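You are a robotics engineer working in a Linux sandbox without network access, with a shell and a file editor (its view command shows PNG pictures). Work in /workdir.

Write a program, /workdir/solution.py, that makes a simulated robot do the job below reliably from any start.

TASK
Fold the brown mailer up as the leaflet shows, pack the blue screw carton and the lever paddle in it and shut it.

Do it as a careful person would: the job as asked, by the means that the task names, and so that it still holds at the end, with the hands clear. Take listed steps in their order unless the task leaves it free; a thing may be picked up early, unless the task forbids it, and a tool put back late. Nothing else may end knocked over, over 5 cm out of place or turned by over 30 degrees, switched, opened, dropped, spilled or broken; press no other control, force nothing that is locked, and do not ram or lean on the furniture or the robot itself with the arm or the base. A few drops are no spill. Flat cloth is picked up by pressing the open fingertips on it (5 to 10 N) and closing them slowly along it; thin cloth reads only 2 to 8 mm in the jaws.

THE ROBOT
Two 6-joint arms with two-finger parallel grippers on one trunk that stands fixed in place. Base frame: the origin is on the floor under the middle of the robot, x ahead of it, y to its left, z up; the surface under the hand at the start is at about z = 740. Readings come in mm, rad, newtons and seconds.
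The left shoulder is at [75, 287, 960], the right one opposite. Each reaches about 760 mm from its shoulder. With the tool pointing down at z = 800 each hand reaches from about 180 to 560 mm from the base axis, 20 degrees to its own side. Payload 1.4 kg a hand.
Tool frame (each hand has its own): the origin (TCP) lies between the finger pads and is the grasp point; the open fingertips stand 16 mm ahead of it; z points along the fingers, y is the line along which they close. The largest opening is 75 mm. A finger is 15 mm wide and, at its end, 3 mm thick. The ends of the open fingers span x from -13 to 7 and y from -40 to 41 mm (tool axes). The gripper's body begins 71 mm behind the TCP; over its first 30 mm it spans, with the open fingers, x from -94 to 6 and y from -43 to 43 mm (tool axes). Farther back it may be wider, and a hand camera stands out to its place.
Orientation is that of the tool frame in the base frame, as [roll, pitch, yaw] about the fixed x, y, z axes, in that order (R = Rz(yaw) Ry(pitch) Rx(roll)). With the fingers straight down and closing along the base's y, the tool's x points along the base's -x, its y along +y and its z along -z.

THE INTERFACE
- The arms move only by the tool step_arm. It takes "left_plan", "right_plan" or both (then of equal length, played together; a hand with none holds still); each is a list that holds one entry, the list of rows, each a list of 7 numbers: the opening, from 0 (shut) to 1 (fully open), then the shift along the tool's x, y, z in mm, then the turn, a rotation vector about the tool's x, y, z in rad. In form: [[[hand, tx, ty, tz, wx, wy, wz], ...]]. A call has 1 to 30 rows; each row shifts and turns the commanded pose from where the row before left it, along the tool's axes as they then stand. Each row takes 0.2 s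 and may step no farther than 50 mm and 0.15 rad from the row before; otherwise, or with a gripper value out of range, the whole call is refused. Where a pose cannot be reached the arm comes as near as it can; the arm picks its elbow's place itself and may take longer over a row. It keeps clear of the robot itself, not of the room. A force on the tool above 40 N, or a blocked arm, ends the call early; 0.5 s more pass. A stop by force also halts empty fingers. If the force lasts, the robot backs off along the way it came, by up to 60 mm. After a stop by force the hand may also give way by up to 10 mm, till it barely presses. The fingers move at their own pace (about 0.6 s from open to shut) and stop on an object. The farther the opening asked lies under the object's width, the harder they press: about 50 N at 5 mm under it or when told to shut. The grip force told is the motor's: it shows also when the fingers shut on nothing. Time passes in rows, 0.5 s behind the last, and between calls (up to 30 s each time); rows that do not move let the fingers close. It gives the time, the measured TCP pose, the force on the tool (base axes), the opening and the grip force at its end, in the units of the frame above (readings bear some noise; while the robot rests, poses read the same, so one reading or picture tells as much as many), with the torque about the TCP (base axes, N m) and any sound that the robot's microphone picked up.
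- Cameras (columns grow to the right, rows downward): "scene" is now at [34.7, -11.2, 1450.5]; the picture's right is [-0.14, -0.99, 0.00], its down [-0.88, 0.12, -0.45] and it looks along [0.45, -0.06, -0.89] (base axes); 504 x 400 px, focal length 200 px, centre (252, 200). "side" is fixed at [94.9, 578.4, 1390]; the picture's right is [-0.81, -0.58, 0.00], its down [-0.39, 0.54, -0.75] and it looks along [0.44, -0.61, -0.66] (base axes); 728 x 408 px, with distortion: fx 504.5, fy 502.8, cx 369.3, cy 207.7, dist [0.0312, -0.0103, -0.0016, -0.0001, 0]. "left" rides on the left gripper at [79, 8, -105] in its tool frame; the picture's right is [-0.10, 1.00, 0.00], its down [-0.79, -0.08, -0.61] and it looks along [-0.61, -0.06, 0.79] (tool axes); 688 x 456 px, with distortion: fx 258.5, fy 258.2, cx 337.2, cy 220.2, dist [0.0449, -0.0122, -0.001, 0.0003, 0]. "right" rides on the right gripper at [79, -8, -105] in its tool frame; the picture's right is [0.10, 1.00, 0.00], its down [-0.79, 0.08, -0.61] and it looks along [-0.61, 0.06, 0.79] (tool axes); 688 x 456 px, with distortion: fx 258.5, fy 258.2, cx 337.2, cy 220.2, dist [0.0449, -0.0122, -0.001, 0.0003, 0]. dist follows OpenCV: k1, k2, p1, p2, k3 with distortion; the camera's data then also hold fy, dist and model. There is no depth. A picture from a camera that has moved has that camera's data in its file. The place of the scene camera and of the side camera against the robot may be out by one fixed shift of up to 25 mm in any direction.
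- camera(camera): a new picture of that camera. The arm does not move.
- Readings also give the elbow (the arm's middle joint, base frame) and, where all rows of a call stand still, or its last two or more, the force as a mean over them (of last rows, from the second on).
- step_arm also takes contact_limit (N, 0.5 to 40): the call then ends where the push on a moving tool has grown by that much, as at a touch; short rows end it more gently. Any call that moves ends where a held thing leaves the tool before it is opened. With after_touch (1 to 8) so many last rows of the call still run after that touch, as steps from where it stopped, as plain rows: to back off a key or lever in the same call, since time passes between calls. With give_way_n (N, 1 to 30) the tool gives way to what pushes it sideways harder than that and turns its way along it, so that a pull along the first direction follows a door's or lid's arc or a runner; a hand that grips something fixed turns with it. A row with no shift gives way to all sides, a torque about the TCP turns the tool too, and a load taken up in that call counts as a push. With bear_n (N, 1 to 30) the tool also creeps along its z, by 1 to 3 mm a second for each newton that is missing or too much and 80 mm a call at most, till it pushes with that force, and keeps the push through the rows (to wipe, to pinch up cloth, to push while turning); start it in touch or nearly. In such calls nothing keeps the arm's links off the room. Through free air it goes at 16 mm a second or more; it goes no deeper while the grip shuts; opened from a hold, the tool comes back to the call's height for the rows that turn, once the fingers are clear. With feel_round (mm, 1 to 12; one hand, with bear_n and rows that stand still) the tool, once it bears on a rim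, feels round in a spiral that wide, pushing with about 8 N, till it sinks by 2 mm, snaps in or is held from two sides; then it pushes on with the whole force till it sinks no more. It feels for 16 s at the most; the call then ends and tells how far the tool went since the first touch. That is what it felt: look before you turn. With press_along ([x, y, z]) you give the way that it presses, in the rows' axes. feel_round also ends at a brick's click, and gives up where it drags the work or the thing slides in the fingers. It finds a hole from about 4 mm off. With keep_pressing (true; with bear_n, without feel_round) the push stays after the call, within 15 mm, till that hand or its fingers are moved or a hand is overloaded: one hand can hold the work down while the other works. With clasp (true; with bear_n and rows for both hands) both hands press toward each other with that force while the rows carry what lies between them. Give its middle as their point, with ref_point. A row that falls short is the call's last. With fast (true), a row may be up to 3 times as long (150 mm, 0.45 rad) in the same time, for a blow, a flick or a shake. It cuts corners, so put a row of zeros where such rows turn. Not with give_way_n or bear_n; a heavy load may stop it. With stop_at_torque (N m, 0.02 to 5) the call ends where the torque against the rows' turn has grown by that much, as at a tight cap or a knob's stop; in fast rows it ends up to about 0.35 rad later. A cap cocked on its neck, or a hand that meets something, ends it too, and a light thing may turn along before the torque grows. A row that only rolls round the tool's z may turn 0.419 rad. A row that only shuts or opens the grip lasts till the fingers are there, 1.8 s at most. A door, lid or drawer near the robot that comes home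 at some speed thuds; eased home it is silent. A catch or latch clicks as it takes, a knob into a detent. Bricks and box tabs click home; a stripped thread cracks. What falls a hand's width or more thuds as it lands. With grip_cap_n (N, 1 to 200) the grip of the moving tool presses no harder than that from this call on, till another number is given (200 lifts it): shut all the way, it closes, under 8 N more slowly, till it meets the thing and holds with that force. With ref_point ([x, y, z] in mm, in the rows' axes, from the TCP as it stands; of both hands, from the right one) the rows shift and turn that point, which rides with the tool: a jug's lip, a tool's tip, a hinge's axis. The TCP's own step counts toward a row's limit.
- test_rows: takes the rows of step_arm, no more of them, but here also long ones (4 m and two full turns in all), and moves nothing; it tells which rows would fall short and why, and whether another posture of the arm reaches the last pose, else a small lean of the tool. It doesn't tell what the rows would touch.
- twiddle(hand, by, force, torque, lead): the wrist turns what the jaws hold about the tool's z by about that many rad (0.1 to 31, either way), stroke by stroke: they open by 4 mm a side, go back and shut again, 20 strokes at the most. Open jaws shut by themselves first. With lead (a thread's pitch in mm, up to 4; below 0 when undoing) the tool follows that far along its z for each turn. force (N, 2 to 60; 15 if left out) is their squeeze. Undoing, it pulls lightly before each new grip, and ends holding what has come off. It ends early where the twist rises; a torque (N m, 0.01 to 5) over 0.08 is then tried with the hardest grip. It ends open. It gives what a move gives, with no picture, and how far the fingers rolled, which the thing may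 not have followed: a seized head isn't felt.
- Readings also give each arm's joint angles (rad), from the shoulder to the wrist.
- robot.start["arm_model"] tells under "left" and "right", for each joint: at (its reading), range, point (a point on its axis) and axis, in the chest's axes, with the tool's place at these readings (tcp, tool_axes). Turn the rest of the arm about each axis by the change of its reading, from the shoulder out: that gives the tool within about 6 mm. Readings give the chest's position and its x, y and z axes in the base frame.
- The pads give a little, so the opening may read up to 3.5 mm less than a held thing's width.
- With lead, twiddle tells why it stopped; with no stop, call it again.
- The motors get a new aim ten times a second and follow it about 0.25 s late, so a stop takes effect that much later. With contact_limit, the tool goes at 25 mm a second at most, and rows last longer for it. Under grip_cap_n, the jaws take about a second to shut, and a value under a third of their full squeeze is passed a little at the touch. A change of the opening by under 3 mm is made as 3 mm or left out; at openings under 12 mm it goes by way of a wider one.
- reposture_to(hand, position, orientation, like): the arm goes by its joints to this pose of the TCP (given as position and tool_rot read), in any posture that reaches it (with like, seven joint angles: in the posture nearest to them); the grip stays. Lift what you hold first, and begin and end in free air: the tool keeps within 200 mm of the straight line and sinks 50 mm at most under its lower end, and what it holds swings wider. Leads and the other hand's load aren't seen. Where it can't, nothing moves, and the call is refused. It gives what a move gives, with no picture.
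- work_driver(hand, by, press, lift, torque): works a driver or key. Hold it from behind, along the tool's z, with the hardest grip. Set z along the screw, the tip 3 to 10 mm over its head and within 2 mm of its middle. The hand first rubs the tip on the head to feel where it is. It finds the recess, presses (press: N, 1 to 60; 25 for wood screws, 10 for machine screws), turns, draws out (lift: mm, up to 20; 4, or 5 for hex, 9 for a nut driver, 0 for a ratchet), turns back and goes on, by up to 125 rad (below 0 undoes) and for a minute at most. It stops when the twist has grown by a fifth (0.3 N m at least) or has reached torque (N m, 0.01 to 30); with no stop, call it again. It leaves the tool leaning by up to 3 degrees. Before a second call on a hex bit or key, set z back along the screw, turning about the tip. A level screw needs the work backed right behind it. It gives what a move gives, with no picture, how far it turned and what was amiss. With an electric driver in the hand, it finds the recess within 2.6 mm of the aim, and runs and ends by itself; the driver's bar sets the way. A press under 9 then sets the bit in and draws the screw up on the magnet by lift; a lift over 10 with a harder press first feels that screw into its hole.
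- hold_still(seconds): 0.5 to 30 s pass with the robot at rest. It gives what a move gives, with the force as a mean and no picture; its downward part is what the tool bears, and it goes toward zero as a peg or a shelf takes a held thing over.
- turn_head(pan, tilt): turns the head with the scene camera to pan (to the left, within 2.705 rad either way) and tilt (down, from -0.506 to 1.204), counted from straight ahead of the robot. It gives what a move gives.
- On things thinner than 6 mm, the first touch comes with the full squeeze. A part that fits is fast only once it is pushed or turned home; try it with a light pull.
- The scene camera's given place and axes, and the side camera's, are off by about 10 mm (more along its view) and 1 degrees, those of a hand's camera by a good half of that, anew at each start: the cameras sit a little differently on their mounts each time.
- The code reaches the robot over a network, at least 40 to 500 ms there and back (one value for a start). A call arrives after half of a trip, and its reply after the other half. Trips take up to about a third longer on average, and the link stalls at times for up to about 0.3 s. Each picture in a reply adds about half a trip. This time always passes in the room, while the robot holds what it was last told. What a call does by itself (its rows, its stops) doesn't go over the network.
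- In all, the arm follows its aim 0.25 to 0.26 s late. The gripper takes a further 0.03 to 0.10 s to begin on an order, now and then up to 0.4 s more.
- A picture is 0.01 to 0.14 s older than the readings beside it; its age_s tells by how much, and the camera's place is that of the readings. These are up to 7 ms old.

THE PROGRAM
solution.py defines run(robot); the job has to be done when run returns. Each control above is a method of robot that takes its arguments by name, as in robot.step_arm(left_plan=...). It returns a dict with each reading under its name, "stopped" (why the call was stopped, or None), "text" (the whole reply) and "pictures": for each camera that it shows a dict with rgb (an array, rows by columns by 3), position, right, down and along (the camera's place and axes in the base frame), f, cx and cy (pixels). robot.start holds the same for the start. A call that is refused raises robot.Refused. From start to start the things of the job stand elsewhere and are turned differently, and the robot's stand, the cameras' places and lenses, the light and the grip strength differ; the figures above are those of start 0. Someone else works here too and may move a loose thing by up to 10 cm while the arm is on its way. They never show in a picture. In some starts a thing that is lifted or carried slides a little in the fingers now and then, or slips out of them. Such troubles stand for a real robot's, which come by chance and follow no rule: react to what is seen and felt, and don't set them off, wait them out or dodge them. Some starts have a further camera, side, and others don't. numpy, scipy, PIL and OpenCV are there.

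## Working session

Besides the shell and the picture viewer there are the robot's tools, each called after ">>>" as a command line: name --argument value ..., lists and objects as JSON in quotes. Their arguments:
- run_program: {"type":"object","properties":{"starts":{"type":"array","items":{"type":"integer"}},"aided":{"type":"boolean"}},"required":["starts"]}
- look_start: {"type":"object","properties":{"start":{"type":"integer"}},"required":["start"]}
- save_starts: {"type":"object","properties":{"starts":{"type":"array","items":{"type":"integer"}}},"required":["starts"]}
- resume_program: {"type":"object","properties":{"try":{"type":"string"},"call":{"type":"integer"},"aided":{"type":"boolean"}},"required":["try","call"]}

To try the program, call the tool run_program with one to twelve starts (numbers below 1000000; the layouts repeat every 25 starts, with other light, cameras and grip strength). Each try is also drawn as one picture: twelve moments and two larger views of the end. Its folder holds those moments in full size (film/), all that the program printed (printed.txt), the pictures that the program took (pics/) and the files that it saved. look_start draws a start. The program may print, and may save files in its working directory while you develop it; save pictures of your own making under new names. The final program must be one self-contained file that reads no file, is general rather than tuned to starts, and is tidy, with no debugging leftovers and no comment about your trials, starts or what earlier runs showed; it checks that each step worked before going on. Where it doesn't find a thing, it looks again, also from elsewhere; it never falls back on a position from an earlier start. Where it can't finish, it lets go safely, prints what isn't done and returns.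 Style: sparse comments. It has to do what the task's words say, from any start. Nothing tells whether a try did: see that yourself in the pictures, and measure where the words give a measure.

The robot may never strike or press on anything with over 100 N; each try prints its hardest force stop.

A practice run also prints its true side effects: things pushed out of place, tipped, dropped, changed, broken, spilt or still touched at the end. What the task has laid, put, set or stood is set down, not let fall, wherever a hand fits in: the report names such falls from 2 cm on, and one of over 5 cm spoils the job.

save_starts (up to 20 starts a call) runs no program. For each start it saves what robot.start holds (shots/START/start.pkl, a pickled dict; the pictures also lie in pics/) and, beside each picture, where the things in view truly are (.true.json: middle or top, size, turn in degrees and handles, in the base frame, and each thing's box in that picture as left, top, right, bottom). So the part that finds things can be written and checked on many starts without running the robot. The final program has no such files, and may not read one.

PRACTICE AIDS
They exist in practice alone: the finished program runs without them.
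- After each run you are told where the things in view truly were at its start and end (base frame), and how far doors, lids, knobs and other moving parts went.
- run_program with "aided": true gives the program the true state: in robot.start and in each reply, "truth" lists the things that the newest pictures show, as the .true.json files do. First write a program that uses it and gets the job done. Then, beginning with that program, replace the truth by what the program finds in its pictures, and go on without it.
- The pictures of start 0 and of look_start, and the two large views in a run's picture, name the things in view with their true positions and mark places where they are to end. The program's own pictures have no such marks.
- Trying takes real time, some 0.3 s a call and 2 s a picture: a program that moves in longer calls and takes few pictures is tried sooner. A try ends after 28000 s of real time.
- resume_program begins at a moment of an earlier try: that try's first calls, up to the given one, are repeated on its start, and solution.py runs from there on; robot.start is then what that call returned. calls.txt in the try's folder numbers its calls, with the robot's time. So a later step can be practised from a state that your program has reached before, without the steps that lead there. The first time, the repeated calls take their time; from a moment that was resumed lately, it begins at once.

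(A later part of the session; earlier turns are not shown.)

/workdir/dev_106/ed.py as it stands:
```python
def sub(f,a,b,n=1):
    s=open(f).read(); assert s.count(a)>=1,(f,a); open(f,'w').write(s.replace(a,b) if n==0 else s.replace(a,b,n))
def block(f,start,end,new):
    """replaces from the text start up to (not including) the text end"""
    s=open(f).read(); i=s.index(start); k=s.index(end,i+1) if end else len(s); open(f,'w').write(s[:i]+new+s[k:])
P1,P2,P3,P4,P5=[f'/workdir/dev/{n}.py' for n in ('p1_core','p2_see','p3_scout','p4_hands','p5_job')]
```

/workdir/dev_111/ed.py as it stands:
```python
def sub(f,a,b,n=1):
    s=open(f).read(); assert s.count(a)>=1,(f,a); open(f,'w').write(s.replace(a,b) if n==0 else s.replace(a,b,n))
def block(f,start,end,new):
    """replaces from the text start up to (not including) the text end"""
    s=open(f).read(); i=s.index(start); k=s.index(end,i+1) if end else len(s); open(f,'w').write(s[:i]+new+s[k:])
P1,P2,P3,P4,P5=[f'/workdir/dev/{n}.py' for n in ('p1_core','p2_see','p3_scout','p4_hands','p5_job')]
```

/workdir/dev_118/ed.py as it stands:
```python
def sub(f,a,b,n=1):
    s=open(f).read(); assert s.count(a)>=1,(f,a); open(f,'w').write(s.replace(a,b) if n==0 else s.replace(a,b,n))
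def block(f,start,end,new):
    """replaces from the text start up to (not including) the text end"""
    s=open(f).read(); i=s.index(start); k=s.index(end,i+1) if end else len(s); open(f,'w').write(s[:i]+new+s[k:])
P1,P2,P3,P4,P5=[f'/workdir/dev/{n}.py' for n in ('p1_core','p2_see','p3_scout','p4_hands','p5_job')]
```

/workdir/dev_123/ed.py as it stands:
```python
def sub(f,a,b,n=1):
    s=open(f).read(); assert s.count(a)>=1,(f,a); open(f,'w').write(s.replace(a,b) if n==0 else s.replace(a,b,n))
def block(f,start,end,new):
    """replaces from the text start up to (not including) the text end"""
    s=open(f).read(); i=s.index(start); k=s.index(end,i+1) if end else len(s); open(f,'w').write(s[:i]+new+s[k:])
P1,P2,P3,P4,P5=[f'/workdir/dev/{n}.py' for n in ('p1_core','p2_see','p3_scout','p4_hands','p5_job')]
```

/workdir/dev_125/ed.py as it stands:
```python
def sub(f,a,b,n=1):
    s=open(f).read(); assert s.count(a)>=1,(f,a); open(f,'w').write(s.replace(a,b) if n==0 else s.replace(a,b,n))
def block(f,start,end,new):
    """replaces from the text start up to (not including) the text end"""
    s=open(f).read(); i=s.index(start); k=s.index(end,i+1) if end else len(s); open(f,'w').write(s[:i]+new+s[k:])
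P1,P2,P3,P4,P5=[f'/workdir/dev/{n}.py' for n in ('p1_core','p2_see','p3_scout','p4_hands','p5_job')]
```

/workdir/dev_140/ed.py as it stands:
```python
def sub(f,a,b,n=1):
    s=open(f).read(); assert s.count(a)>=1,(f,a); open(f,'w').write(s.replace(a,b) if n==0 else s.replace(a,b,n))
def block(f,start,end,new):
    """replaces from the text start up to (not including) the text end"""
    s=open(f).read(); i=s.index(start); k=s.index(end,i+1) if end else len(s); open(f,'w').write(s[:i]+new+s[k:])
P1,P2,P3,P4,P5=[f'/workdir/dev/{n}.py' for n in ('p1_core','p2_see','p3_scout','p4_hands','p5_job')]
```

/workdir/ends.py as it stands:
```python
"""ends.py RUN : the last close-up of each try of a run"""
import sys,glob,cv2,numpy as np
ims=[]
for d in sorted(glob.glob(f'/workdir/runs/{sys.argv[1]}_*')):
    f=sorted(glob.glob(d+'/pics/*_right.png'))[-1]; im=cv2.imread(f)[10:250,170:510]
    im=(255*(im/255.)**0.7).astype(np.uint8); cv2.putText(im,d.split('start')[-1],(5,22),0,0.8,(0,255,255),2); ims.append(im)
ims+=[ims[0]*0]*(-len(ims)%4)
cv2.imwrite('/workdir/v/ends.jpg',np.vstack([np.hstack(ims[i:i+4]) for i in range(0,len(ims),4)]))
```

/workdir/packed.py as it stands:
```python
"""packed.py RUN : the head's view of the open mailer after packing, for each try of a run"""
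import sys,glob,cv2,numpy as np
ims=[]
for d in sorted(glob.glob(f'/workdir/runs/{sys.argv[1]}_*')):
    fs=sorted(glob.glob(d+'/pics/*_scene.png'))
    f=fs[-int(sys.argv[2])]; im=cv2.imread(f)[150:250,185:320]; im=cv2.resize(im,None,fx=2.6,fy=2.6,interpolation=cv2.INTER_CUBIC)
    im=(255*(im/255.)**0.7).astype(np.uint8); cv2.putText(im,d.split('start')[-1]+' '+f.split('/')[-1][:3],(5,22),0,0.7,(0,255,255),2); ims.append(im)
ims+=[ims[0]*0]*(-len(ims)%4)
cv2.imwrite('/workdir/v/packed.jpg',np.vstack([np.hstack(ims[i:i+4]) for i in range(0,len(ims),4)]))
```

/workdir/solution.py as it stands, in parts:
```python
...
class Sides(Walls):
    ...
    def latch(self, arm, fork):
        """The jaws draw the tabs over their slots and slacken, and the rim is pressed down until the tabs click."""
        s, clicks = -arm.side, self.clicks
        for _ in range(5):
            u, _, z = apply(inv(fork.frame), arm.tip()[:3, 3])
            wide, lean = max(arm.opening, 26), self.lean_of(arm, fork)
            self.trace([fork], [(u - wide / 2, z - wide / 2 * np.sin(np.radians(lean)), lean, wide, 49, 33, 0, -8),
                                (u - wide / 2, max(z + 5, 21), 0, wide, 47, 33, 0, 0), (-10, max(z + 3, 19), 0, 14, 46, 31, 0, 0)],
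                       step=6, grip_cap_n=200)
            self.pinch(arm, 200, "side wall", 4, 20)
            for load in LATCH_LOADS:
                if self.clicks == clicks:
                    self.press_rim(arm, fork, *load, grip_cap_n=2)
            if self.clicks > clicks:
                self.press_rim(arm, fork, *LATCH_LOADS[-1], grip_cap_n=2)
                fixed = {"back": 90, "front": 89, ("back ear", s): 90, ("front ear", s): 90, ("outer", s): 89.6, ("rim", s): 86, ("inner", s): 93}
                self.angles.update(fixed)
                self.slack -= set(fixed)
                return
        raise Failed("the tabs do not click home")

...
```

```bash
cd /workdir/dev && python - <<'E'
from ed import *
sub(P5,"""        s, clicks = -arm.side, self.clicks
        for _ in range(5):""","""        s, clicks = -arm.side, self.clicks
        for _ in range(8):""")
E
cd /workdir && python build.py && cp solution.py solution_141.py && python -m pyflakes solution.py; grep -n "#" solution.py | grep -v "^.*# ----" | cut -c1-220
```

```text
1980 lines
16:BENT_ELBOW = 0.9  # with a straighter elbow the joints' friction reads as a large force
17:PLATFORM = (170, 890)  # how far ahead and how high the robot's platform stands
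359:            if not push:  # out of reach, or the joints' friction has read as a force
491:# The mailer's frame: origin under the middle of its floor, x to its right, y toward the lid.
753:# hold: where along it the jaws take it; squeeze: their force; slot: its place across the box.
818:# Where a hand looks from: the spot it looks at, its height, and the swing, lean and sway of its fingers.
903:            with suppress(Failed):  # a picture from wherever the hand has got to serves as well
977:    slips = 0  # strokes in a row that have lost a flat flap
994:        while force > 16 and not arm.clears(arm.aims([arm.tip()], [down(force)])[0], 4):  # the aim lies far beyond the table
1024:            if after < 47:  # the flap stands steep between the jaws
1313:# Where the blank's right half can be pushed: a point on its edge and the way into the card.
1317:HANDLE = 26  # degrees from which the jaws get round the front wall
1320:# The finger's way round the back wall's crease: angle and radius. It eases off before it slides inward, or the lid would buckle.
1328:    leverage = 1.08  # by how much the fingertip's way round a side wall's crease is widened
1373:        except Failed:  # it may stand square beside the jaws
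1429:        if apply(inv(fork.frame), arm.tip()[:3, 3])[0] > -5:  # a fingertip on the crease itself only shoves the mailer
1522:        self.unhand(holder, 0.25)  # a back wall that leans in keeps the rim up
1524:        self.move({holder: pose(self.box[:3, :3] @ [22, 0, 3]) @ holder.goal}, step=8, free=False)  # an ear that stands out jams its side wall
1543:BACK_SAG = 14  # degrees by which the back wall leans outward
1545:# For each stroke at a back ear: how many stations to go back by, then stations of the fingertip's height, angle and radius
1546:# with the azimuth, lean and heading of the fingers.
1554:# The inner fingertip's way round a side wall's crease: u, z, lean, jaw width, pitch, along, push along u and z.
1561:# Loads on the rim: down, inward, outward at the fingertips, and the fingers' lean.
1570:    berth = 18  # mm of extra room between a grasping hand and the robot's platform
1696:            # The hand turns well away from the standing lid.
1761:            if wing:  # the mailer twists under the push
1916:                if arm.grasp is not None:  # rising would drag the lid along
1960:WING_REST = 103  # degrees that a wing springs back to once it has been folded flat
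1962:# The same for the front fingertip round the tuck flap's crease, with the other fingertip ending on the lid.
python3.13: No module named pyflakes
```

>>> run_program --starts '[168,169,170,171,172,173,174,175,176,177,178,179]'

```text
start 168: the program ran to its end; ended at 1046 s after 577 calls; force stops 0; side effects: none; picture: runs/141_start168/film.png
truly, at the start (base frame, mm): brown mailer middle [464.0, 69.0, 741.0], turned -78.0 degrees; blue screw carton middle [563.0, 434.0, 750.0], turned 68.0 degrees; brown mailer inside top [468.0, 70.0, 743.0], turned -78.0 degrees; lever paddle middle [475.0, -303.0, 748.0], turned -13.0 degrees; brown mailer left front ear middle [355.0, 164.0, 741.0], turned to -0.0 degrees (shut 90.0, open 0.0); brown mailer right front ear middle [401.0, -61.0, 741.0], turned to -0.0 degrees (shut 90.0, open 0.0); brown mailer left outer wall middle [439.0, 193.0, 741.0], turned to -0.0 degrees (shut 90.0, open 0.0); brown mailer left wall top middle [431.0, 228.0, 741.0], turned to 0.0 degrees (shut 90.0, open 0.0); brown mailer left inner wall middle [424.0, 262.0, 741.0], turned to 0.0 degrees (shut 90.0, open 0.0); brown mailer front wall middle [377.0, 51.0, 741.0], turned to 0.0 degrees (shut 90.0, open 0.0); brown mailer right outer wall middle [489.0, -54.0, 741.0], turned to -0.0 degrees (shut 90.0, open 0.0); brown mailer right wall top middle [497.0, -89.0, 741.0], turned to 0.0 degrees (shut 90.0, open 0.0); brown mailer left back ear middle [527.0, 199.0, 741.0], turned to 0.0 degrees (shut 90.0, open 0.0); brown mailer right inner wall middle [504.0, -124.0, 741.0], turned to 0.0 degrees (shut 90.0, open 0.0); brown mailer back wall middle [551.0, 87.0, 741.0], turned to -0.0 degrees (shut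 90.0, open 0.0); brown mailer right back ear middle [573.0, -26.0, 741.0], turned to 0.0 degrees (shut 90.0, open 0.0)
truly, at the end (base frame, mm): brown mailer middle [460.0, 6.0, 741.0], turned -85.0 degrees; blue screw carton middle [458.0, 45.0, 753.0], turned 4.0 degrees; brown mailer left wall top middle [452.0, 96.0, 807.0], turned to 84.8 degrees (shut 90.0, open 0.0); brown mailer left front ear middle [420.0, 93.0, 773.0], turned to 89.5 degrees (shut 90.0, open 0.0); brown mailer left outer wall middle [452.0, 100.0, 774.0], turned to 89.6 degrees (shut 90.0, open 0.0)
truly, parts that move: brown mailer left front ear turns from 90 (shut) to 0 (open) degrees: -0 at the start, -65.8 to 154.4 on the way, 89.5 at the end; brown mailer right front ear turns from 90 (shut) to 0 (open) degrees: -0 at the start, -59.5 to 157.6 on the way, 89.5 at the end; brown mailer left outer wall turns from 90 (shut) to 0 (open) degrees: -0 at the start, -0.4 to 90.8 on the way, 89.6 at the end; brown mailer left wall top turns from 90 (shut) to 0 (open) degrees: 0 at the start, -3.1 to 85 on the way, 84.8 at the end; brown mailer left inner wall turns from 90 (shut) to 0 (open) degrees: 0 at the start, -0.5 to 119.4 on the way, 94.6 at the end; brown mailer front wall turns from 90 (shut) to 0 (open) degrees: 0 at the start, 0 to 157.3 on the way, 89.3 at the end; brown mailer right outer wall turns from 90 (shut) to 0 (open) degrees: -0 at the start, -0.1 to 90.4 on the way, 89.6 at the end; brown mailer right wall top turns from 90 (shut) to 0 (open) degrees: 0 at the start, 0 to 90.4 on the way, 87.7 at the end
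Trouble while trying to move the lever paddle aside: the jaws missed the lever paddle
Trouble while trying to roll the left side: the side flap stays flat
The mailer is folded, packed and shut.

start 169: the program ran to its end; ended at 996 s after 539 calls; force stops 3, the hardest at 40 N; side effects: none; picture: runs/141_start169/film.png
truly, at the start (base frame, mm): brown mailer middle [338.0, -75.0, 741.0], turned -67.0 degrees; blue screw carton middle [257.0, 211.0, 750.0], turned -113.0 degrees; brown mailer inside top [342.0, -73.0, 743.0], turned -67.0 degrees; lever paddle middle [513.0, -335.0, 748.0], turned -167.0 degrees; brown mailer left wall top middle [274.0, 74.0, 741.0], turned to 0.0 degrees (shut 90.0, open 0.0); brown mailer left inner wall middle [260.0, 106.0, 741.0], turned to 0.0 degrees (shut 90.0, open 0.0); brown mailer left outer wall middle [288.0, 41.0, 741.0], turned to -0.0 degrees (shut 90.0, open 0.0); brown mailer left front ear middle [212.0, -4.0, 741.0], turned to -0.0 degrees (shut 90.0, open 0.0); brown mailer left back ear middle [373.0, 66.0, 741.0], turned to 0.0 degrees (shut 90.0, open 0.0); brown mailer front wall middle [257.0, -110.0, 741.0], turned to 0.0 degrees (shut 90.0, open 0.0); brown mailer back wall middle [420.0, -39.0, 741.0], turned to -0.0 degrees (shut 90.0, open 0.0); brown mailer left lid wing middle [458.0, 93.0, 741.0], turned to 0.0 degrees (shut 90.0, open 0.0); brown mailer lid middle [500.0, -4.0, 741.0], turned to -0.0 degrees (shut 90.0, open 0.0); brown mailer right front ear middle [304.0, -215.0, 741.0], turned to -0.0 degrees (shut 90.0, open 0.0); brown mailer right inner wall middle [417.0, -255.0, 741.0], turned to 0.0 degrees (shut 90.0, open 0.0); brown mailer right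 outer wall middle [388.0, -190.0, 741.0], turned to -0.0 degrees (shut 90.0, open 0.0)
truly, at the end (base frame, mm): brown mailer middle [475.0, -7.0, 741.0], turned -85.0 degrees; blue screw carton middle [473.0, 26.0, 753.0], turned 4.0 degrees; brown mailer inside top [479.0, -7.0, 743.0], turned -85.0 degrees; brown mailer right front ear middle [451.0, -100.0, 773.0], turned to 89.5 degrees (shut 90.0, open 0.0); brown mailer right wall top middle [482.0, -97.0, 807.0], turned to 88.5 degrees (shut 90.0, open 0.0)
truly, parts that move: brown mailer left wall top turns from 90 (shut) to 0 (open) degrees: 0 at the start, -0.4 to 99.2 on the way, 86.6 at the end; brown mailer left inner wall turns from 90 (shut) to 0 (open) degrees: 0 at the start, -0.3 to 111.1 on the way, 92.8 at the end; brown mailer left outer wall turns from 90 (shut) to 0 (open) degrees: -0 at the start, -0.8 to 90.5 on the way, 89.6 at the end; brown mailer left front ear turns from 90 (shut) to 0 (open) degrees: -0 at the start, -68.7 to 151.3 on the way, 89.5 at the end; brown mailer left back ear turns from 90 (shut) to 0 (open) degrees: 0 at the start, -32.6 to 170.6 on the way, 89.5 at the end; brown mailer front wall turns from 90 (shut) to 0 (open) degrees: 0 at the start, 0 to 158.2 on the way, 89.3 at the end; brown mailer back wall turns from 90 (shut) to 0 (open) degrees: -0 at the start, -0.1 to 148.2 on the way, 90.9 at the end; brown mailer left lid wing turns from 90 (shut) to 0 (open) degrees: 0 at the start, -0.9 to 172 on the way, 103.2 at the end
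The mailer is folded, packed and shut.

start 170: the program ran to its end; ended at 1004 s after 501 calls; force stops 2, the hardest at 40 N; side effects: none; picture: runs/141_start170/film.png
truly, at the start (base frame, mm): brown mailer middle [371.0, 19.0, 741.0], turned -121.0 degrees; blue screw carton middle [306.0, 284.0, 750.0], turned -162.0 degrees; brown mailer inside top [374.0, 17.0, 743.0], turned -121.0 degrees; lever paddle middle [279.0, -282.0, 748.0], turned 33.0 degrees; brown mailer front wall middle [295.0, 65.0, 741.0], turned to 0.0 degrees (shut 90.0, open 0.0); brown mailer left front ear middle [355.0, 162.0, 741.0], turned to -0.0 degrees (shut 90.0, open 0.0); brown mailer right back ear middle [386.0, -125.0, 741.0], turned to 0.0 degrees (shut 90.0, open 0.0); brown mailer right wall top middle [287.0, -120.0, 741.0], turned to 0.0 degrees (shut 90.0, open 0.0); brown mailer right inner wall middle [269.0, -150.0, 741.0], turned to 0.0 degrees (shut 90.0, open 0.0); brown mailer right outer wall middle [306.0, -89.0, 741.0], turned to -0.0 degrees (shut 90.0, open 0.0); brown mailer right lid wing middle [467.0, -163.0, 741.0], turned to 0.0 degrees (shut 90.0, open 0.0); brown mailer left outer wall middle [436.0, 127.0, 741.0], turned to -0.0 degrees (shut 90.0, open 0.0); brown mailer left wall top middle [455.0, 157.0, 741.0], turned to 0.0 degrees (shut 90.0, open 0.0); brown mailer right front ear middle [236.0, -34.0, 741.0], turned to -0.0 degrees (shut 90.0, open 0.0); brown mailer left inner wall middle [473.0, 187.0, 741.0], turned to 0.0 degrees (shut 90.0, open 0.0); brown mailer back wall middle [447.0, -27.0, 741.0], turned to -0.0 degrees (shut 90.0, open 0.0)
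truly, at the end (base frame, mm): brown mailer middle [479.0, -19.0, 741.0], turned -85.0 degrees; blue screw carton middle [480.0, 15.0, 753.0], turned -175.0 degrees; lever paddle middle [489.0, -51.0, 751.0], turned -3.0 degrees; brown mailer right front ear middle [455.0, -111.0, 773.0], turned to 89.5 degrees (shut 90.0, open 0.0); brown mailer right wall top middle [486.0, -109.0, 807.0], turned to 88.8 degrees (shut 90.0, open 0.0); brown mailer right outer wall middle [487.0, -112.0, 774.0], turned to 89.6 degrees (shut 90.0, open 0.0)
truly, parts that move: brown mailer front wall turns from 90 (shut) to 0 (open) degrees: 0 at the start, 0 to 158.1 on the way, 89.3 at the end; brown mailer left front ear turns from 90 (shut) to 0 (open) degrees: -0 at the start, -62.1 to 153.3 on the way, 89.5 at the end; brown mailer right back ear turns from 90 (shut) to 0 (open) degrees: 0 at the start, -32.5 to 166.8 on the way, 89.5 at the end; brown mailer right wall top turns from 90 (shut) to 0 (open) degrees: 0 at the start, 0 to 90.4 on the way, 88.8 at the end; brown mailer right inner wall turns from 90 (shut) to 0 (open) degrees: 0 at the start, 0 to 109 on the way, 90.5 at the end; brown mailer right outer wall turns from 90 (shut) to 0 (open) degrees: -0 at the start, -0.1 to 90.4 on the way, 89.6 at the end; brown mailer right lid wing turns from 90 (shut) to 0 (open) degrees: 0 at the start, -0.3 to 172 on the way, 103.1 at the end; brown mailer left outer wall turns from 90 (shut) to 0 (open) degrees: -0 at the start, -0.2 to 90.7 on the way, 89.6 at the end
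The mailer is folded, packed and shut.

start 171: the program ran to its end; ended at 907 s after 499 calls; force stops 0; side effects: none; picture: runs/141_start171/film.png
truly, at the start (base frame, mm): brown mailer middle [474.0, -111.0, 741.0], turned -98.0 degrees; blue screw carton middle [452.0, 204.0, 750.0], turned -177.0 degrees; brown mailer inside top [478.0, -112.0, 743.0], turned -98.0 degrees; lever paddle middle [512.0, -486.0, 748.0], turned -46.0 degrees; brown mailer left front ear middle [404.0, 15.0, 741.0], turned to -0.0 degrees (shut 90.0, open 0.0); brown mailer front wall middle [387.0, -98.0, 741.0], turned to 0.0 degrees (shut 90.0, open 0.0); brown mailer left outer wall middle [493.0, 13.0, 741.0], turned to -0.0 degrees (shut 90.0, open 0.0); brown mailer left wall top middle [498.0, 49.0, 741.0], turned to 0.0 degrees (shut 90.0, open 0.0); brown mailer left inner wall middle [503.0, 84.0, 741.0], turned to 0.0 degrees (shut 90.0, open 0.0); brown mailer right front ear middle [371.0, -212.0, 741.0], turned to -0.0 degrees (shut 90.0, open 0.0); brown mailer left back ear middle [578.0, -10.0, 741.0], turned to 0.0 degrees (shut 90.0, open 0.0); brown mailer right inner wall middle [446.0, -306.0, 741.0], turned to 0.0 degrees (shut 90.0, open 0.0); brown mailer right outer wall middle [456.0, -236.0, 741.0], turned to -0.0 degrees (shut 90.0, open 0.0); brown mailer back wall middle [563.0, -124.0, 741.0], turned to -0.0 degrees (shut 90.0, open 0.0); brown mailer right wall top middle [451.0, -272.0, 741.0], turned to 0.0 degrees (shut 90.0, open 0.0)
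truly, at the end (base frame, mm): brown mailer middle [491.0, -12.0, 741.0], turned -84.0 degrees; blue screw carton middle [486.0, 19.0, 753.0], turned -177.0 degrees; brown mailer inside top [495.0, -11.0, 743.0], turned -84.0 degrees; lever paddle middle [492.0, -51.0, 751.0], turned 3.0 degrees; brown mailer right wall top middle [500.0, -101.0, 807.0], turned to 89.2 degrees (shut 90.0, open 0.0)
truly, parts that move: brown mailer left front ear turns from 90 (shut) to 0 (open) degrees: -0 at the start, -63.3 to 152.5 on the way, 89.5 at the end; brown mailer front wall turns from 90 (shut) to 0 (open) degrees: 0 at the start, 0 to 158.4 on the way, 89.3 at the end; brown mailer left outer wall turns from 90 (shut) to 0 (open) degrees: -0 at the start, -0.1 to 90.5 on the way, 89.6 at the end; brown mailer left wall top turns from 90 (shut) to 0 (open) degrees: 0 at the start, -0.2 to 99.2 on the way, 90 at the end; brown mailer left inner wall turns from 90 (shut) to 0 (open) degrees: 0 at the start, -0.2 to 110.5 on the way, 89.4 at the end; brown mailer right front ear turns from 90 (shut) to 0 (open) degrees: -0 at the start, -69.3 to 154.3 on the way, 89.5 at the end; brown mailer left back ear turns from 90 (shut) to 0 (open) degrees: 0 at the start, -24.6 to 169.5 on the way, 89.5 at the end; brown mailer right inner wall turns from 90 (shut) to 0 (open) degrees: 0 at the start, 0 to 117.2 on the way, 90.1 at the end
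The mailer is folded, packed and shut.

start 172: the program ran to its end; ended at 1009 s after 515 calls; force stops 0; side effects: none; picture: runs/141_start172/film.png
truly, at the start (base frame, mm): brown mailer middle [512.0, -150.0, 741.0], turned 151.0 degrees; blue screw carton middle [454.0, 175.0, 750.0], turned -38.0 degrees; brown mailer inside top [510.0, -153.0, 743.0], turned 151.0 degrees; lever paddle middle [456.0, -500.0, 748.0], turned 20.0 degrees; brown mailer right inner wall middle [340.0, -53.0, 741.0], turned to 0.0 degrees (shut 90.0, open 0.0); brown mailer right wall top middle [371.0, -70.0, 741.0], turned to 0.0 degrees (shut 90.0, open 0.0); brown mailer right outer wall middle [402.0, -88.0, 741.0], turned to -0.0 degrees (shut 90.0, open 0.0); brown mailer right front ear middle [455.0, -17.0, 741.0], turned to -0.0 degrees (shut 90.0, open 0.0); brown mailer right back ear middle [369.0, -170.0, 741.0], turned to 0.0 degrees (shut 90.0, open 0.0); brown mailer tuck flap middle [384.0, -376.0, 741.0], turned to -0.0 degrees (shut 90.0, open 0.0); brown mailer right lid wing middle [333.0, -251.0, 741.0], turned to 0.0 degrees (shut 90.0, open 0.0); brown mailer front wall middle [556.0, -73.0, 741.0], turned to 0.0 degrees (shut 90.0, open 0.0); brown mailer back wall middle [468.0, -227.0, 741.0], turned to -0.0 degrees (shut 90.0, open 0.0); brown mailer lid middle [425.0, -304.0, 741.0], turned to -0.0 degrees (shut 90.0, open 0.0); brown mailer left lid wing middle [517.0, -356.0, 741.0], turned to 0.0 degrees (shut 90.0, open 0.0)
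truly, at the end (base frame, mm): brown mailer middle [470.0, 0.0, 741.0], turned -84.0 degrees; blue screw carton middle [465.0, 33.0, 753.0], turned 8.0 degrees; brown mailer inside top [474.0, 0.0, 743.0], turned -84.0 degrees; lever paddle middle [482.0, -37.0, 751.0], turned 3.0 degrees; brown mailer left wall top middle [460.0, 89.0, 807.0], turned to 89.7 degrees (shut 90.0, open 0.0); brown mailer right front ear middle [449.0, -93.0, 773.0], turned to 89.5 degrees (shut 90.0, open 0.0); brown mailer right wall top middle [480.0, -90.0, 807.0], turned to 87.8 degrees (shut 90.0, open 0.0); brown mailer left front ear middle [429.0, 86.0, 773.0], turned to 89.5 degrees (shut 90.0, open 0.0)
truly, parts that move: brown mailer right inner wall turns from 90 (shut) to 0 (open) degrees: 0 at the start, 0 to 114.4 on the way, 91.5 at the end; brown mailer right wall top turns from 90 (shut) to 0 (open) degrees: 0 at the start, -1.3 to 90.4 on the way, 87.8 at the end; brown mailer right outer wall turns from 90 (shut) to 0 (open) degrees: -0 at the start, -0.5 to 90.4 on the way, 89.6 at the end; brown mailer right front ear turns from 90 (shut) to 0 (open) degrees: -0 at the start, -69.1 to 155.1 on the way, 89.5 at the end; brown mailer right back ear turns from 90 (shut) to 0 (open) degrees: 0 at the start, -28 to 163.3 on the way, 89.5 at the end; brown mailer tuck flap turns from 90 (shut) to 0 (open) degrees: -0 at the start, -0 to 126.8 on the way, 88.1 at the end; brown mailer right lid wing turns from 90 (shut) to 0 (open) degrees: 0 at the start, 0 to 172 on the way, 103.1 at the end; brown mailer front wall turns from 90 (shut) to 0 (open) degrees: 0 at the start, 0 to 158.3 on the way, 89.3 at the end
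The mailer is folded, packed and shut.

start 173: the program ran to its end; ended at 978 s after 506 calls; force stops 0; side effects: none; picture: runs/141_start173/film.png
truly, at the start (base frame, mm): brown mailer middle [434.0, 96.0, 741.0], turned -130.0 degrees; blue screw carton middle [424.0, 425.0, 750.0], turned -148.0 degrees; brown mailer inside top [437.0, 93.0, 743.0], turned -130.0 degrees; lever paddle middle [398.0, -224.0, 748.0], turned -114.0 degrees; brown mailer right inner wall middle [307.0, -55.0, 741.0], turned to 0.0 degrees (shut 90.0, open 0.0); brown mailer right wall top middle [330.0, -28.0, 741.0], turned to -0.0 degrees (shut 90.0, open 0.0); brown mailer right outer wall middle [353.0, -1.0, 741.0], turned to -0.0 degrees (shut 90.0, open 0.0); brown mailer right front ear middle [293.0, 64.0, 741.0], turned to -0.0 degrees (shut 90.0, open 0.0); brown mailer right back ear middle [427.0, -48.0, 741.0], turned to 0.0 degrees (shut 90.0, open 0.0); brown mailer front wall middle [365.0, 153.0, 741.0], turned to 0.0 degrees (shut 90.0, open 0.0); brown mailer right lid wing middle [501.0, -99.0, 741.0], turned to 0.0 degrees (shut 90.0, open 0.0); brown mailer back wall middle [502.0, 39.0, 741.0], turned to -0.0 degrees (shut 90.0, open 0.0); brown mailer lid middle [569.0, -17.0, 741.0], turned to -0.0 degrees (shut 90.0, open 0.0); brown mailer left front ear middle [440.0, 240.0, 741.0], turned to -0.0 degrees (shut 90.0, open 0.0); brown mailer left outer wall middle [514.0, 193.0, 741.0], turned to -0.0 degrees (shut 90.0, open 0.0); brown mailer left back ear middle [574.0, 128.0, 741.0], turned to 0.0 degrees (shut 90.0, open 0.0)
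truly, at the end (base frame, mm): brown mailer middle [473.0, -10.0, 741.0], turned -85.0 degrees; blue screw carton middle [471.0, 23.0, 753.0], turned -176.0 degrees; brown mailer inside top [477.0, -10.0, 743.0], turned -85.0 degrees; lever paddle middle [481.0, -48.0, 751.0], turned -174.0 degrees; brown mailer right front ear middle [449.0, -103.0, 773.0], turned to 89.5 degrees (shut 90.0, open 0.0); brown mailer right wall top middle [481.0, -100.0, 807.0], turned to 88.9 degrees (shut 90.0, open 0.0); brown mailer left wall top middle [465.0, 80.0, 807.0], turned to 89.5 degrees (shut 90.0, open 0.0)
truly, parts that move: brown mailer right inner wall turns from 90 (shut) to 0 (open) degrees: 0 at the start, 0 to 112.7 on the way, 90.5 at the end; brown mailer right wall top turns from 90 (shut) to 0 (open) degrees: -0 at the start, -0.1 to 90.8 on the way, 88.9 at the end; brown mailer right outer wall turns from 90 (shut) to 0 (open) degrees: -0 at the start, -0.5 to 90.4 on the way, 89.6 at the end; brown mailer right front ear turns from 90 (shut) to 0 (open) degrees: -0 at the start, -67 to 153.7 on the way, 89.5 at the end; brown mailer right back ear turns from 90 (shut) to 0 (open) degrees: 0 at the start, -29 to 172 on the way, 89.5 at the end; brown mailer front wall turns from 90 (shut) to 0 (open) degrees: 0 at the start, 0 to 157.7 on the way, 89.3 at the end; brown mailer right lid wing turns from 90 (shut) to 0 (open) degrees: 0 at the start, -1.2 to 172 on the way, 103.1 at the end; brown mailer back wall turns from 90 (shut) to 0 (open) degrees: -0 at the start, -0.3 to 147.4 on the way, 90.9 at the end
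Trouble while trying to pack the lever paddle: the lever paddle is no longer where it was
The mailer is folded, packed and shut.

start 174: the program ran to its end; ended at 916 s after 496 calls; force stops 1, the hardest at 40 N; side effects: none; picture: runs/141_start174/film.png
truly, at the start (base frame, mm): brown mailer middle [446.0, -204.0, 741.0], turned -36.0 degrees; blue screw carton middle [433.0, 177.0, 750.0], turned -47.0 degrees; brown mailer inside top [449.0, -200.0, 743.0], turned -36.0 degrees; lever paddle middle [390.0, -438.0, 748.0], turned -60.0 degrees; brown mailer left front ear middle [302.0, -207.0, 741.0], turned to -0.0 degrees (shut 90.0, open 0.0); brown mailer left inner wall middle [287.0, -88.0, 741.0], turned to 0.0 degrees (shut 90.0, open 0.0); brown mailer front wall middle [394.0, -276.0, 741.0], turned to 0.0 degrees (shut 90.0, open 0.0); brown mailer left wall top middle [315.0, -109.0, 741.0], turned to 0.0 degrees (shut 90.0, open 0.0); brown mailer left outer wall middle [344.0, -130.0, 741.0], turned to -0.0 degrees (shut 90.0, open 0.0); brown mailer left back ear middle [404.0, -65.0, 741.0], turned to 0.0 degrees (shut 90.0, open 0.0); brown mailer left lid wing middle [464.0, 2.0, 741.0], turned to 0.0 degrees (shut 90.0, open 0.0); brown mailer right front ear middle [488.0, -342.0, 741.0], turned to -0.0 degrees (shut 90.0, open 0.0); brown mailer back wall middle [499.0, -131.0, 741.0], turned to -0.0 degrees (shut 90.0, open 0.0); brown mailer right outer wall middle [549.0, -277.0, 741.0], turned to -0.0 degrees (shut 90.0, open 0.0); brown mailer lid middle [550.0, -61.0, 741.0], turned to -0.0 degrees (shut 90.0, open 0.0); brown mailer right wall top middle [578.0, -298.0, 741.0], turned to 0.0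 degrees (shut 90.0, open 0.0)
truly, at the end (base frame, mm): brown mailer middle [474.0, -18.0, 741.0], turned -85.0 degrees; blue screw carton middle [471.0, 18.0, 753.0], turned 4.0 degrees; brown mailer inside top [478.0, -17.0, 743.0], turned -85.0 degrees; lever paddle middle [483.0, -56.0, 751.0], turned 3.0 degrees; brown mailer right front ear middle [449.0, -110.0, 773.0], turned to 89.5 degrees (shut 90.0, open 0.0); brown mailer right wall top middle [481.0, -108.0, 807.0], turned to 89.1 degrees (shut 90.0, open 0.0); brown mailer right outer wall middle [481.0, -111.0, 774.0], turned to 89.6 degrees (shut 90.0, open 0.0)
truly, parts that move: brown mailer left front ear turns from 90 (shut) to 0 (open) degrees: -0 at the start, -66.5 to 158.9 on the way, 89.5 at the end; brown mailer left inner wall turns from 90 (shut) to 0 (open) degrees: 0 at the start, -0.1 to 110.8 on the way, 88.9 at the end; brown mailer front wall turns from 90 (shut) to 0 (open) degrees: 0 at the start, 0 to 157.5 on the way, 89.3 at the end; brown mailer left wall top turns from 90 (shut) to 0 (open) degrees: 0 at the start, -0.1 to 91 on the way, 90.5 at the end; brown mailer left outer wall turns from 90 (shut) to 0 (open) degrees: -0 at the start, -0.1 to 90.7 on the way, 89.6 at the end; brown mailer left back ear turns from 90 (shut) to 0 (open) degrees: 0 at the start, -28.5 to 172 on the way, 89.5 at the end; brown mailer left lid wing turns from 90 (shut) to 0 (open) degrees: 0 at the start, -1.1 to 172 on the way, 103.2 at the end; brown mailer right front ear turns from 90 (shut) to 0 (open) degrees: -0 at the start, -59.9 to 156.7 on the way, 89.5 at the end
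The mailer is folded, packed and shut.

start 175: the program ran to its end; ended at 1061 s after 497 calls; force stops 1, the hardest at 40 N; side effects: none; picture: runs/141_start175/film.png
truly, at the start (base frame, mm): brown mailer middle [409.0, -14.0, 741.0], turned -60.0 degrees; blue screw carton middle [405.0, 286.0, 750.0], turned 154.0 degrees; brown mailer inside top [412.0, -12.0, 743.0], turned -60.0 degrees; lever paddle middle [397.0, -335.0, 748.0], turned -112.0 degrees; brown mailer left wall top middle [329.0, 126.0, 741.0], turned to 0.0 degrees (shut 90.0, open 0.0); brown mailer right front ear middle [390.0, -157.0, 741.0], turned to -0.0 degrees (shut 90.0, open 0.0); brown mailer left outer wall middle [346.0, 95.0, 741.0], turned to -0.0 degrees (shut 90.0, open 0.0); brown mailer left inner wall middle [311.0, 157.0, 741.0], turned to 0.0 degrees (shut 90.0, open 0.0); brown mailer left front ear middle [276.0, 42.0, 741.0], turned to -0.0 degrees (shut 90.0, open 0.0); brown mailer front wall middle [332.0, -58.0, 741.0], turned to 0.0 degrees (shut 90.0, open 0.0); brown mailer left back ear middle [428.0, 129.0, 741.0], turned to 0.0 degrees (shut 90.0, open 0.0); brown mailer right outer wall middle [471.0, -124.0, 741.0], turned to -0.0 degrees (shut 90.0, open 0.0); brown mailer right wall top middle [489.0, -155.0, 741.0], turned to 0.0 degrees (shut 90.0, open 0.0); brown mailer right inner wall middle [506.0, -185.0, 741.0], turned to 0.0 degrees (shut 90.0, open 0.0); brown mailer back wall middle [486.0, 30.0, 741.0], turned to -0.0 degrees (shut 90.0, open 0.0); brown mailer right back ear middle [542.0, -71.0, 741.0], turned to 0.0 degrees (shut 90.0, open 0.0)
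truly, at the end (base frame, mm): brown mailer middle [492.0, -12.0, 741.0], turned -87.0 degrees; blue screw carton middle [497.0, 21.0, 753.0], turned -177.0 degrees; brown mailer inside top [496.0, -12.0, 743.0], turned -87.0 degrees; lever paddle middle [496.0, -50.0, 751.0], turned -178.0 degrees; brown mailer right front ear middle [465.0, -104.0, 773.0], turned to 89.5 degrees (shut 90.0, open 0.0); brown mailer right wall top middle [497.0, -102.0, 807.0], turned to 88.2 degrees (shut 90.0, open 0.0); brown mailer right outer wall middle [497.0, -106.0, 774.0], turned to 89.6 degrees (shut 90.0, open 0.0)
truly, parts that move: brown mailer left wall top turns from 90 (shut) to 0 (open) degrees: 0 at the start, -0.2 to 98.6 on the way, 88.9 at the end; brown mailer right front ear turns from 90 (shut) to 0 (open) degrees: -0 at the start, -61 to 155.1 on the way, 89.5 at the end; brown mailer left outer wall turns from 90 (shut) to 0 (open) degrees: -0 at the start, -0.7 to 90.6 on the way, 89.6 at the end; brown mailer left inner wall turns from 90 (shut) to 0 (open) degrees: 0 at the start, -0.3 to 99.6 on the way, 90.5 at the end; brown mailer left front ear turns from 90 (shut) to 0 (open) degrees: -0 at the start, -66.9 to 155.4 on the way, 89.5 at the end; brown mailer front wall turns from 90 (shut) to 0 (open) degrees: 0 at the start, 0 to 157.6 on the way, 89.3 at the end; brown mailer left back ear turns from 90 (shut) to 0 (open) degrees: 0 at the start, -28.9 to 170.1 on the way, 89.5 at the end; brown mailer right outer wall turns from 90 (shut) to 0 (open) degrees: -0 at the start, -0.1 to 90.4 on the way, 89.6 at the end
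The mailer is folded, packed and shut.

start 176: the program ran to its end; ended at 996 s after 493 calls; force stops 1, the hardest at 40 N; side effects: none; picture: runs/141_start176/film.png
truly, at the start (base frame, mm): brown mailer middle [423.0, -30.0, 741.0], turned -71.0 degrees; blue screw carton middle [521.0, 347.0, 750.0], turned 57.0 degrees; brown mailer inside top [427.0, -29.0, 743.0], turned -71.0 degrees; lever paddle middle [348.0, -388.0, 748.0], turned -156.0 degrees; brown mailer right front ear middle [379.0, -168.0, 741.0], turned to -0.0 degrees (shut 90.0, open 0.0); brown mailer right wall top middle [477.0, -183.0, 741.0], turned to 0.0 degrees (shut 90.0, open 0.0); brown mailer right inner wall middle [489.0, -216.0, 741.0], turned to 0.0 degrees (shut 90.0, open 0.0); brown mailer right outer wall middle [465.0, -149.0, 741.0], turned to -0.0 degrees (shut 90.0, open 0.0); brown mailer front wall middle [340.0, -60.0, 741.0], turned to 0.0 degrees (shut 90.0, open 0.0); brown mailer right back ear middle [544.0, -110.0, 741.0], turned to 0.0 degrees (shut 90.0, open 0.0); brown mailer back wall middle [508.0, -1.0, 741.0], turned to -0.0 degrees (shut 90.0, open 0.0); brown mailer left front ear middle [303.0, 49.0, 741.0], turned to -0.0 degrees (shut 90.0, open 0.0); brown mailer right lid wing middle [625.0, -72.0, 741.0], turned to 0.0 degrees (shut 90.0, open 0.0); brown mailer left outer wall middle [382.0, 89.0, 741.0], turned to -0.0 degrees (shut 90.0, open 0.0); brown mailer lid middle [590.0, 28.0, 741.0], turned to -0.0 degrees (shut 90.0, open 0.0); brown mailer left back ear middle [468.0, 107.0, 741.0], turned to 0.0 degrees (shut 90.0, open 0.0)
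truly, at the end (base frame, mm): brown mailer middle [475.0, -23.0, 741.0], turned -84.0 degrees; blue screw carton middle [476.0, 10.0, 753.0], turned 6.0 degrees; brown mailer inside top [479.0, -22.0, 743.0], turned -84.0 degrees; lever paddle middle [487.0, -61.0, 751.0], turned -177.0 degrees; brown mailer right front ear middle [453.0, -116.0, 773.0], turned to 89.5 degrees (shut 90.0, open 0.0); brown mailer right wall top middle [484.0, -112.0, 807.0], turned to 89.6 degrees (shut 90.0, open 0.0); brown mailer right outer wall middle [485.0, -116.0, 774.0], turned to 89.6 degrees (shut 90.0, open 0.0)
truly, parts that move: brown mailer right front ear turns from 90 (shut) to 0 (open) degrees: -0 at the start, -60.6 to 156.2 on the way, 89.5 at the end; brown mailer right wall top turns from 90 (shut) to 0 (open) degrees: 0 at the start, 0 to 91 on the way, 89.6 at the end; brown mailer right inner wall turns from 90 (shut) to 0 (open) degrees: 0 at the start, 0 to 107.3 on the way, 89.8 at the end; brown mailer right outer wall turns from 90 (shut) to 0 (open) degrees: -0 at the start, -0.1 to 90.4 on the way, 89.6 at the end; brown mailer front wall turns from 90 (shut) to 0 (open) degrees: 0 at the start, 0 to 157.7 on the way, 89.3 at the end; brown mailer right back ear turns from 90 (shut) to 0 (open) degrees: 0 at the start, -39 to 160.9 on the way, 89.5 at the end; brown mailer back wall turns from 90 (shut) to 0 (open) degrees: -0 at the start, -0 to 149.9 on the way, 90.9 at the end; brown mailer left front ear turns from 90 (shut) to 0 (open) degrees: -0 at the start, -66.8 to 154.7 on the way, 89.5 at the end
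Trouble while trying to pack the lever paddle: the hand has lost its load
The mailer is folded, packed and shut.

start 177: the program ran to its end; ended at 885 s after 500 calls; force stops 0; side effects: none; picture: runs/141_start177/film.png
truly, at the start (base frame, mm): brown mailer middle [396.0, -123.0, 741.0], turned -104.0 degrees; blue screw carton middle [472.0, 226.0, 750.0], turned 32.0 degrees; brown mailer inside top [400.0, -124.0, 743.0], turned -104.0 degrees; lever paddle middle [532.0, -405.0, 748.0], turned -69.0 degrees; brown mailer right inner wall middle [348.0, -314.0, 741.0], turned to 0.0 degrees (shut 90.0, open 0.0); brown mailer right wall top middle [356.0, -280.0, 741.0], turned to 0.0 degrees (shut 90.0, open 0.0); brown mailer right outer wall middle [365.0, -245.0, 741.0], turned to -0.0 degrees (shut 90.0, open 0.0); brown mailer right front ear middle [283.0, -213.0, 741.0], turned to -0.0 degrees (shut 90.0, open 0.0); brown mailer right back ear middle [453.0, -256.0, 741.0], turned to 0.0 degrees (shut 90.0, open 0.0); brown mailer left inner wall middle [444.0, 68.0, 741.0], turned to 0.0 degrees (shut 90.0, open 0.0); brown mailer left wall top middle [436.0, 34.0, 741.0], turned to 0.0 degrees (shut 90.0, open 0.0); brown mailer left front ear middle [339.0, 10.0, 741.0], turned to -0.0 degrees (shut 90.0, open 0.0)
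truly, at the end (base frame, mm): brown mailer middle [490.0, -11.0, 741.0], turned -82.0 degrees; blue screw carton middle [483.0, 20.0, 753.0], turned 4.0 degrees; brown mailer inside top [494.0, -10.0, 743.0], turned -82.0 degrees; lever paddle middle [494.0, -45.0, 751.0], turned 10.0 degrees; brown mailer left wall top middle [478.0, 78.0, 807.0], turned to 89.5 degrees (shut 90.0, open 0.0); brown mailer right front ear middle [471.0, -105.0, 773.0], turned to 89.5 degrees (shut 90.0, open 0.0)
truly, parts that move: brown mailer right inner wall turns from 90 (shut) to 0 (open) degrees: 0 at the start, -0.1 to 112.5 on the way, 89.7 at the end; brown mailer right wall top turns from 90 (shut) to 0 (open) degrees: 0 at the start, -0.1 to 91.4 on the way, 89.7 at the end; brown mailer right outer wall turns from 90 (shut) to 0 (open) degrees: -0 at the start, -0.1 to 90.4 on the way, 89.6 at the end; brown mailer right front ear turns from 90 (shut) to 0 (open) degrees: -0 at the start, -68.9 to 152.1 on the way, 89.5 at the end; brown mailer right back ear turns from 90 (shut) to 0 (open) degrees: 0 at the start, -27.7 to 169.2 on the way, 89.5 at the end; brown mailer left inner wall turns from 90 (shut) to 0 (open) degrees: 0 at the start, -0.2 to 110.9 on the way, 89.9 at the end; brown mailer left wall top turns from 90 (shut) to 0 (open) degrees: 0 at the start, -1.4 to 99.1 on the way, 89.5 at the end; brown mailer left front ear turns from 90 (shut) to 0 (open) degrees: -0 at the start, -62.7 to 153.4 on the way, 89.5 at the end
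The mailer is folded, packed and shut.

start 178: the program ran to its end; ended at 1039 s after 513 calls; force stops 1, the hardest at 40 N; side effects: none; picture: runs/141_start178/film.png
truly, at the start (base frame, mm): brown mailer middle [449.0, -89.0, 741.0], turned -79.0 degrees; blue screw carton middle [570.0, 259.0, 750.0], turned 81.0 degrees; brown mailer inside top [453.0, -88.0, 743.0], turned -79.0 degrees; lever paddle middle [362.0, -327.0, 748.0], turned 29.0 degrees; brown mailer right front ear middle [384.0, -218.0, 741.0], turned to -0.0 degrees (shut 90.0, open 0.0); brown mailer right outer wall middle [472.0, -213.0, 741.0], turned to -0.0 degrees (shut 90.0, open 0.0); brown mailer right wall top middle [478.0, -248.0, 741.0], turned to 0.0 degrees (shut 90.0, open 0.0); brown mailer right inner wall middle [485.0, -283.0, 741.0], turned to 0.0 degrees (shut 90.0, open 0.0); brown mailer front wall middle [361.0, -105.0, 741.0], turned to 0.0 degrees (shut 90.0, open 0.0); brown mailer right back ear middle [556.0, -186.0, 741.0], turned to 0.0 degrees (shut 90.0, open 0.0); brown mailer back wall middle [536.0, -73.0, 741.0], turned to -0.0 degrees (shut 90.0, open 0.0); brown mailer left front ear middle [341.0, 8.0, 741.0], turned to -0.0 degrees (shut 90.0, open 0.0); brown mailer left outer wall middle [425.0, 35.0, 741.0], turned to -0.0 degrees (shut 90.0, open 0.0); brown mailer right lid wing middle [642.0, -161.0, 741.0], turned to 0.0 degrees (shut 90.0, open 0.0); brown mailer left wall top middle [419.0, 70.0, 741.0], turned to 0.0 degrees (shut 90.0, open 0.0); brown mailer lid middle [622.0, -56.0, 741.0], turned to -0.0 degrees (shut 90.0, open 0.0)
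truly, at the end (base frame, mm): brown mailer middle [481.0, -2.0, 741.0], turned -84.0 degrees; blue screw carton middle [465.0, 31.0, 753.0], turned 0.0 degrees; brown mailer inside top [485.0, -2.0, 743.0], turned -84.0 degrees; lever paddle middle [488.0, -39.0, 751.0], turned 3.0 degrees; brown mailer right front ear middle [458.0, -95.0, 773.0], turned to 89.5 degrees (shut 90.0, open 0.0); brown mailer left wall top middle [472.0, 88.0, 807.0], turned to 85.6 degrees (shut 90.0, open 0.0); brown mailer right wall top middle [489.0, -92.0, 807.0], turned to 87.9 degrees (shut 90.0, open 0.0); brown mailer left front ear middle [440.0, 85.0, 773.0], turned to 89.5 degrees (shut 90.0, open 0.0)
truly, parts that move: brown mailer right front ear turns from 90 (shut) to 0 (open) degrees: -0 at the start, -63.6 to 154.5 on the way, 89.5 at the end; brown mailer right outer wall turns from 90 (shut) to 0 (open) degrees: -0 at the start, -0.1 to 90.4 on the way, 89.6 at the end; brown mailer right wall top turns from 90 (shut) to 0 (open) degrees: 0 at the start, 0 to 90.2 on the way, 87.9 at the end; brown mailer right inner wall turns from 90 (shut) to 0 (open) degrees: 0 at the start, 0 to 115.7 on the way, 91.4 at the end; brown mailer front wall turns from 90 (shut) to 0 (open) degrees: 0 at the start, 0 to 158.6 on the way, 89.3 at the end; brown mailer right back ear turns from 90 (shut) to 0 (open) degrees: 0 at the start, -30.2 to 164.5 on the way, 89.5 at the end; brown mailer back wall turns from 90 (shut) to 0 (open) degrees: -0 at the start, -0 to 147.6 on the way, 90.9 at the end; brown mailer left front ear turns from 90 (shut) to 0 (open) degrees: -0 at the start, -70 to 151.4 on the way, 89.5 at the end
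The mailer is folded, packed and shut.

start 179: the program ran to its end; ended at 871 s after 489 calls; force stops 1, the hardest at 40 N; side effects: none; picture: runs/141_start179/film.png
truly, at the start (base frame, mm): brown mailer middle [449.0, -25.0, 741.0], turned -133.0 degrees; blue screw carton middle [421.0, 287.0, 750.0], turned -122.0 degrees; brown mailer inside top [452.0, -28.0, 743.0], turned -133.0 degrees; lever paddle middle [425.0, -332.0, 748.0], turned -180.0 degrees; brown mailer right inner wall middle [314.0, -169.0, 741.0], turned to 0.0 degrees (shut 90.0, open 0.0); brown mailer right wall top middle [338.0, -143.0, 741.0], turned to 0.0 degrees (shut 90.0, open 0.0); brown mailer right back ear middle [434.0, -169.0, 741.0], turned to 0.0 degrees (shut 90.0, open 0.0); brown mailer right lid wing middle [505.0, -223.0, 741.0], turned to 0.0 degrees (shut 90.0, open 0.0); brown mailer right outer wall middle [363.0, -117.0, 741.0], turned to -0.0 degrees (shut 90.0, open 0.0)
truly, at the end (base frame, mm): brown mailer middle [491.0, -19.0, 741.0], turned -86.0 degrees; blue screw carton middle [489.0, 10.0, 753.0], turned -173.0 degrees; brown mailer inside top [495.0, -19.0, 743.0], turned -86.0 degrees; lever paddle middle [500.0, -56.0, 751.0], turned -177.0 degrees; brown mailer right wall top middle [497.0, -109.0, 807.0], turned to 88.8 degrees (shut 90.0, open 0.0); brown mailer right outer wall middle [498.0, -113.0, 774.0], turned to 89.6 degrees (shut 90.0, open 0.0)
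truly, parts that move: brown mailer right inner wall turns from 90 (shut) to 0 (open) degrees: 0 at the start, 0 to 113.7 on the way, 90.6 at the end; brown mailer right wall top turns from 90 (shut) to 0 (open) degrees: 0 at the start, 0 to 90.5 on the way, 88.8 at the end; brown mailer right back ear turns from 90 (shut) to 0 (open) degrees: 0 at the start, -27.9 to 168.3 on the way, 89.5 at the end; brown mailer right lid wing turns from 90 (shut) to 0 (open) degrees: 0 at the start, -0.4 to 172 on the way, 103.3 at the end; brown mailer right outer wall turns from 90 (shut) to 0 (open) degrees: -0 at the start, -0.1 to 90.4 on the way, 89.6 at the end; brown mailer left front ear turns from 90 (shut) to 0 (open) degrees: -0 at the start, -62.2 to 153.5 on the way, 89.5 at the end; brown mailer front wall turns from 90 (shut) to 0 (open) degrees: 0 at the start, 0 to 158.2 on the way, 89.3 at the end; brown mailer left outer wall turns from 90 (shut) to 0 (open) degrees: -0 at the start, -0.6 to 90.5 on the way, 89.6 at the end
The mailer is folded, packed and shut.
```

```bash
cd /workdir && python ends.py 141 && python packed.py 141 16
```

```text
(no output)
```

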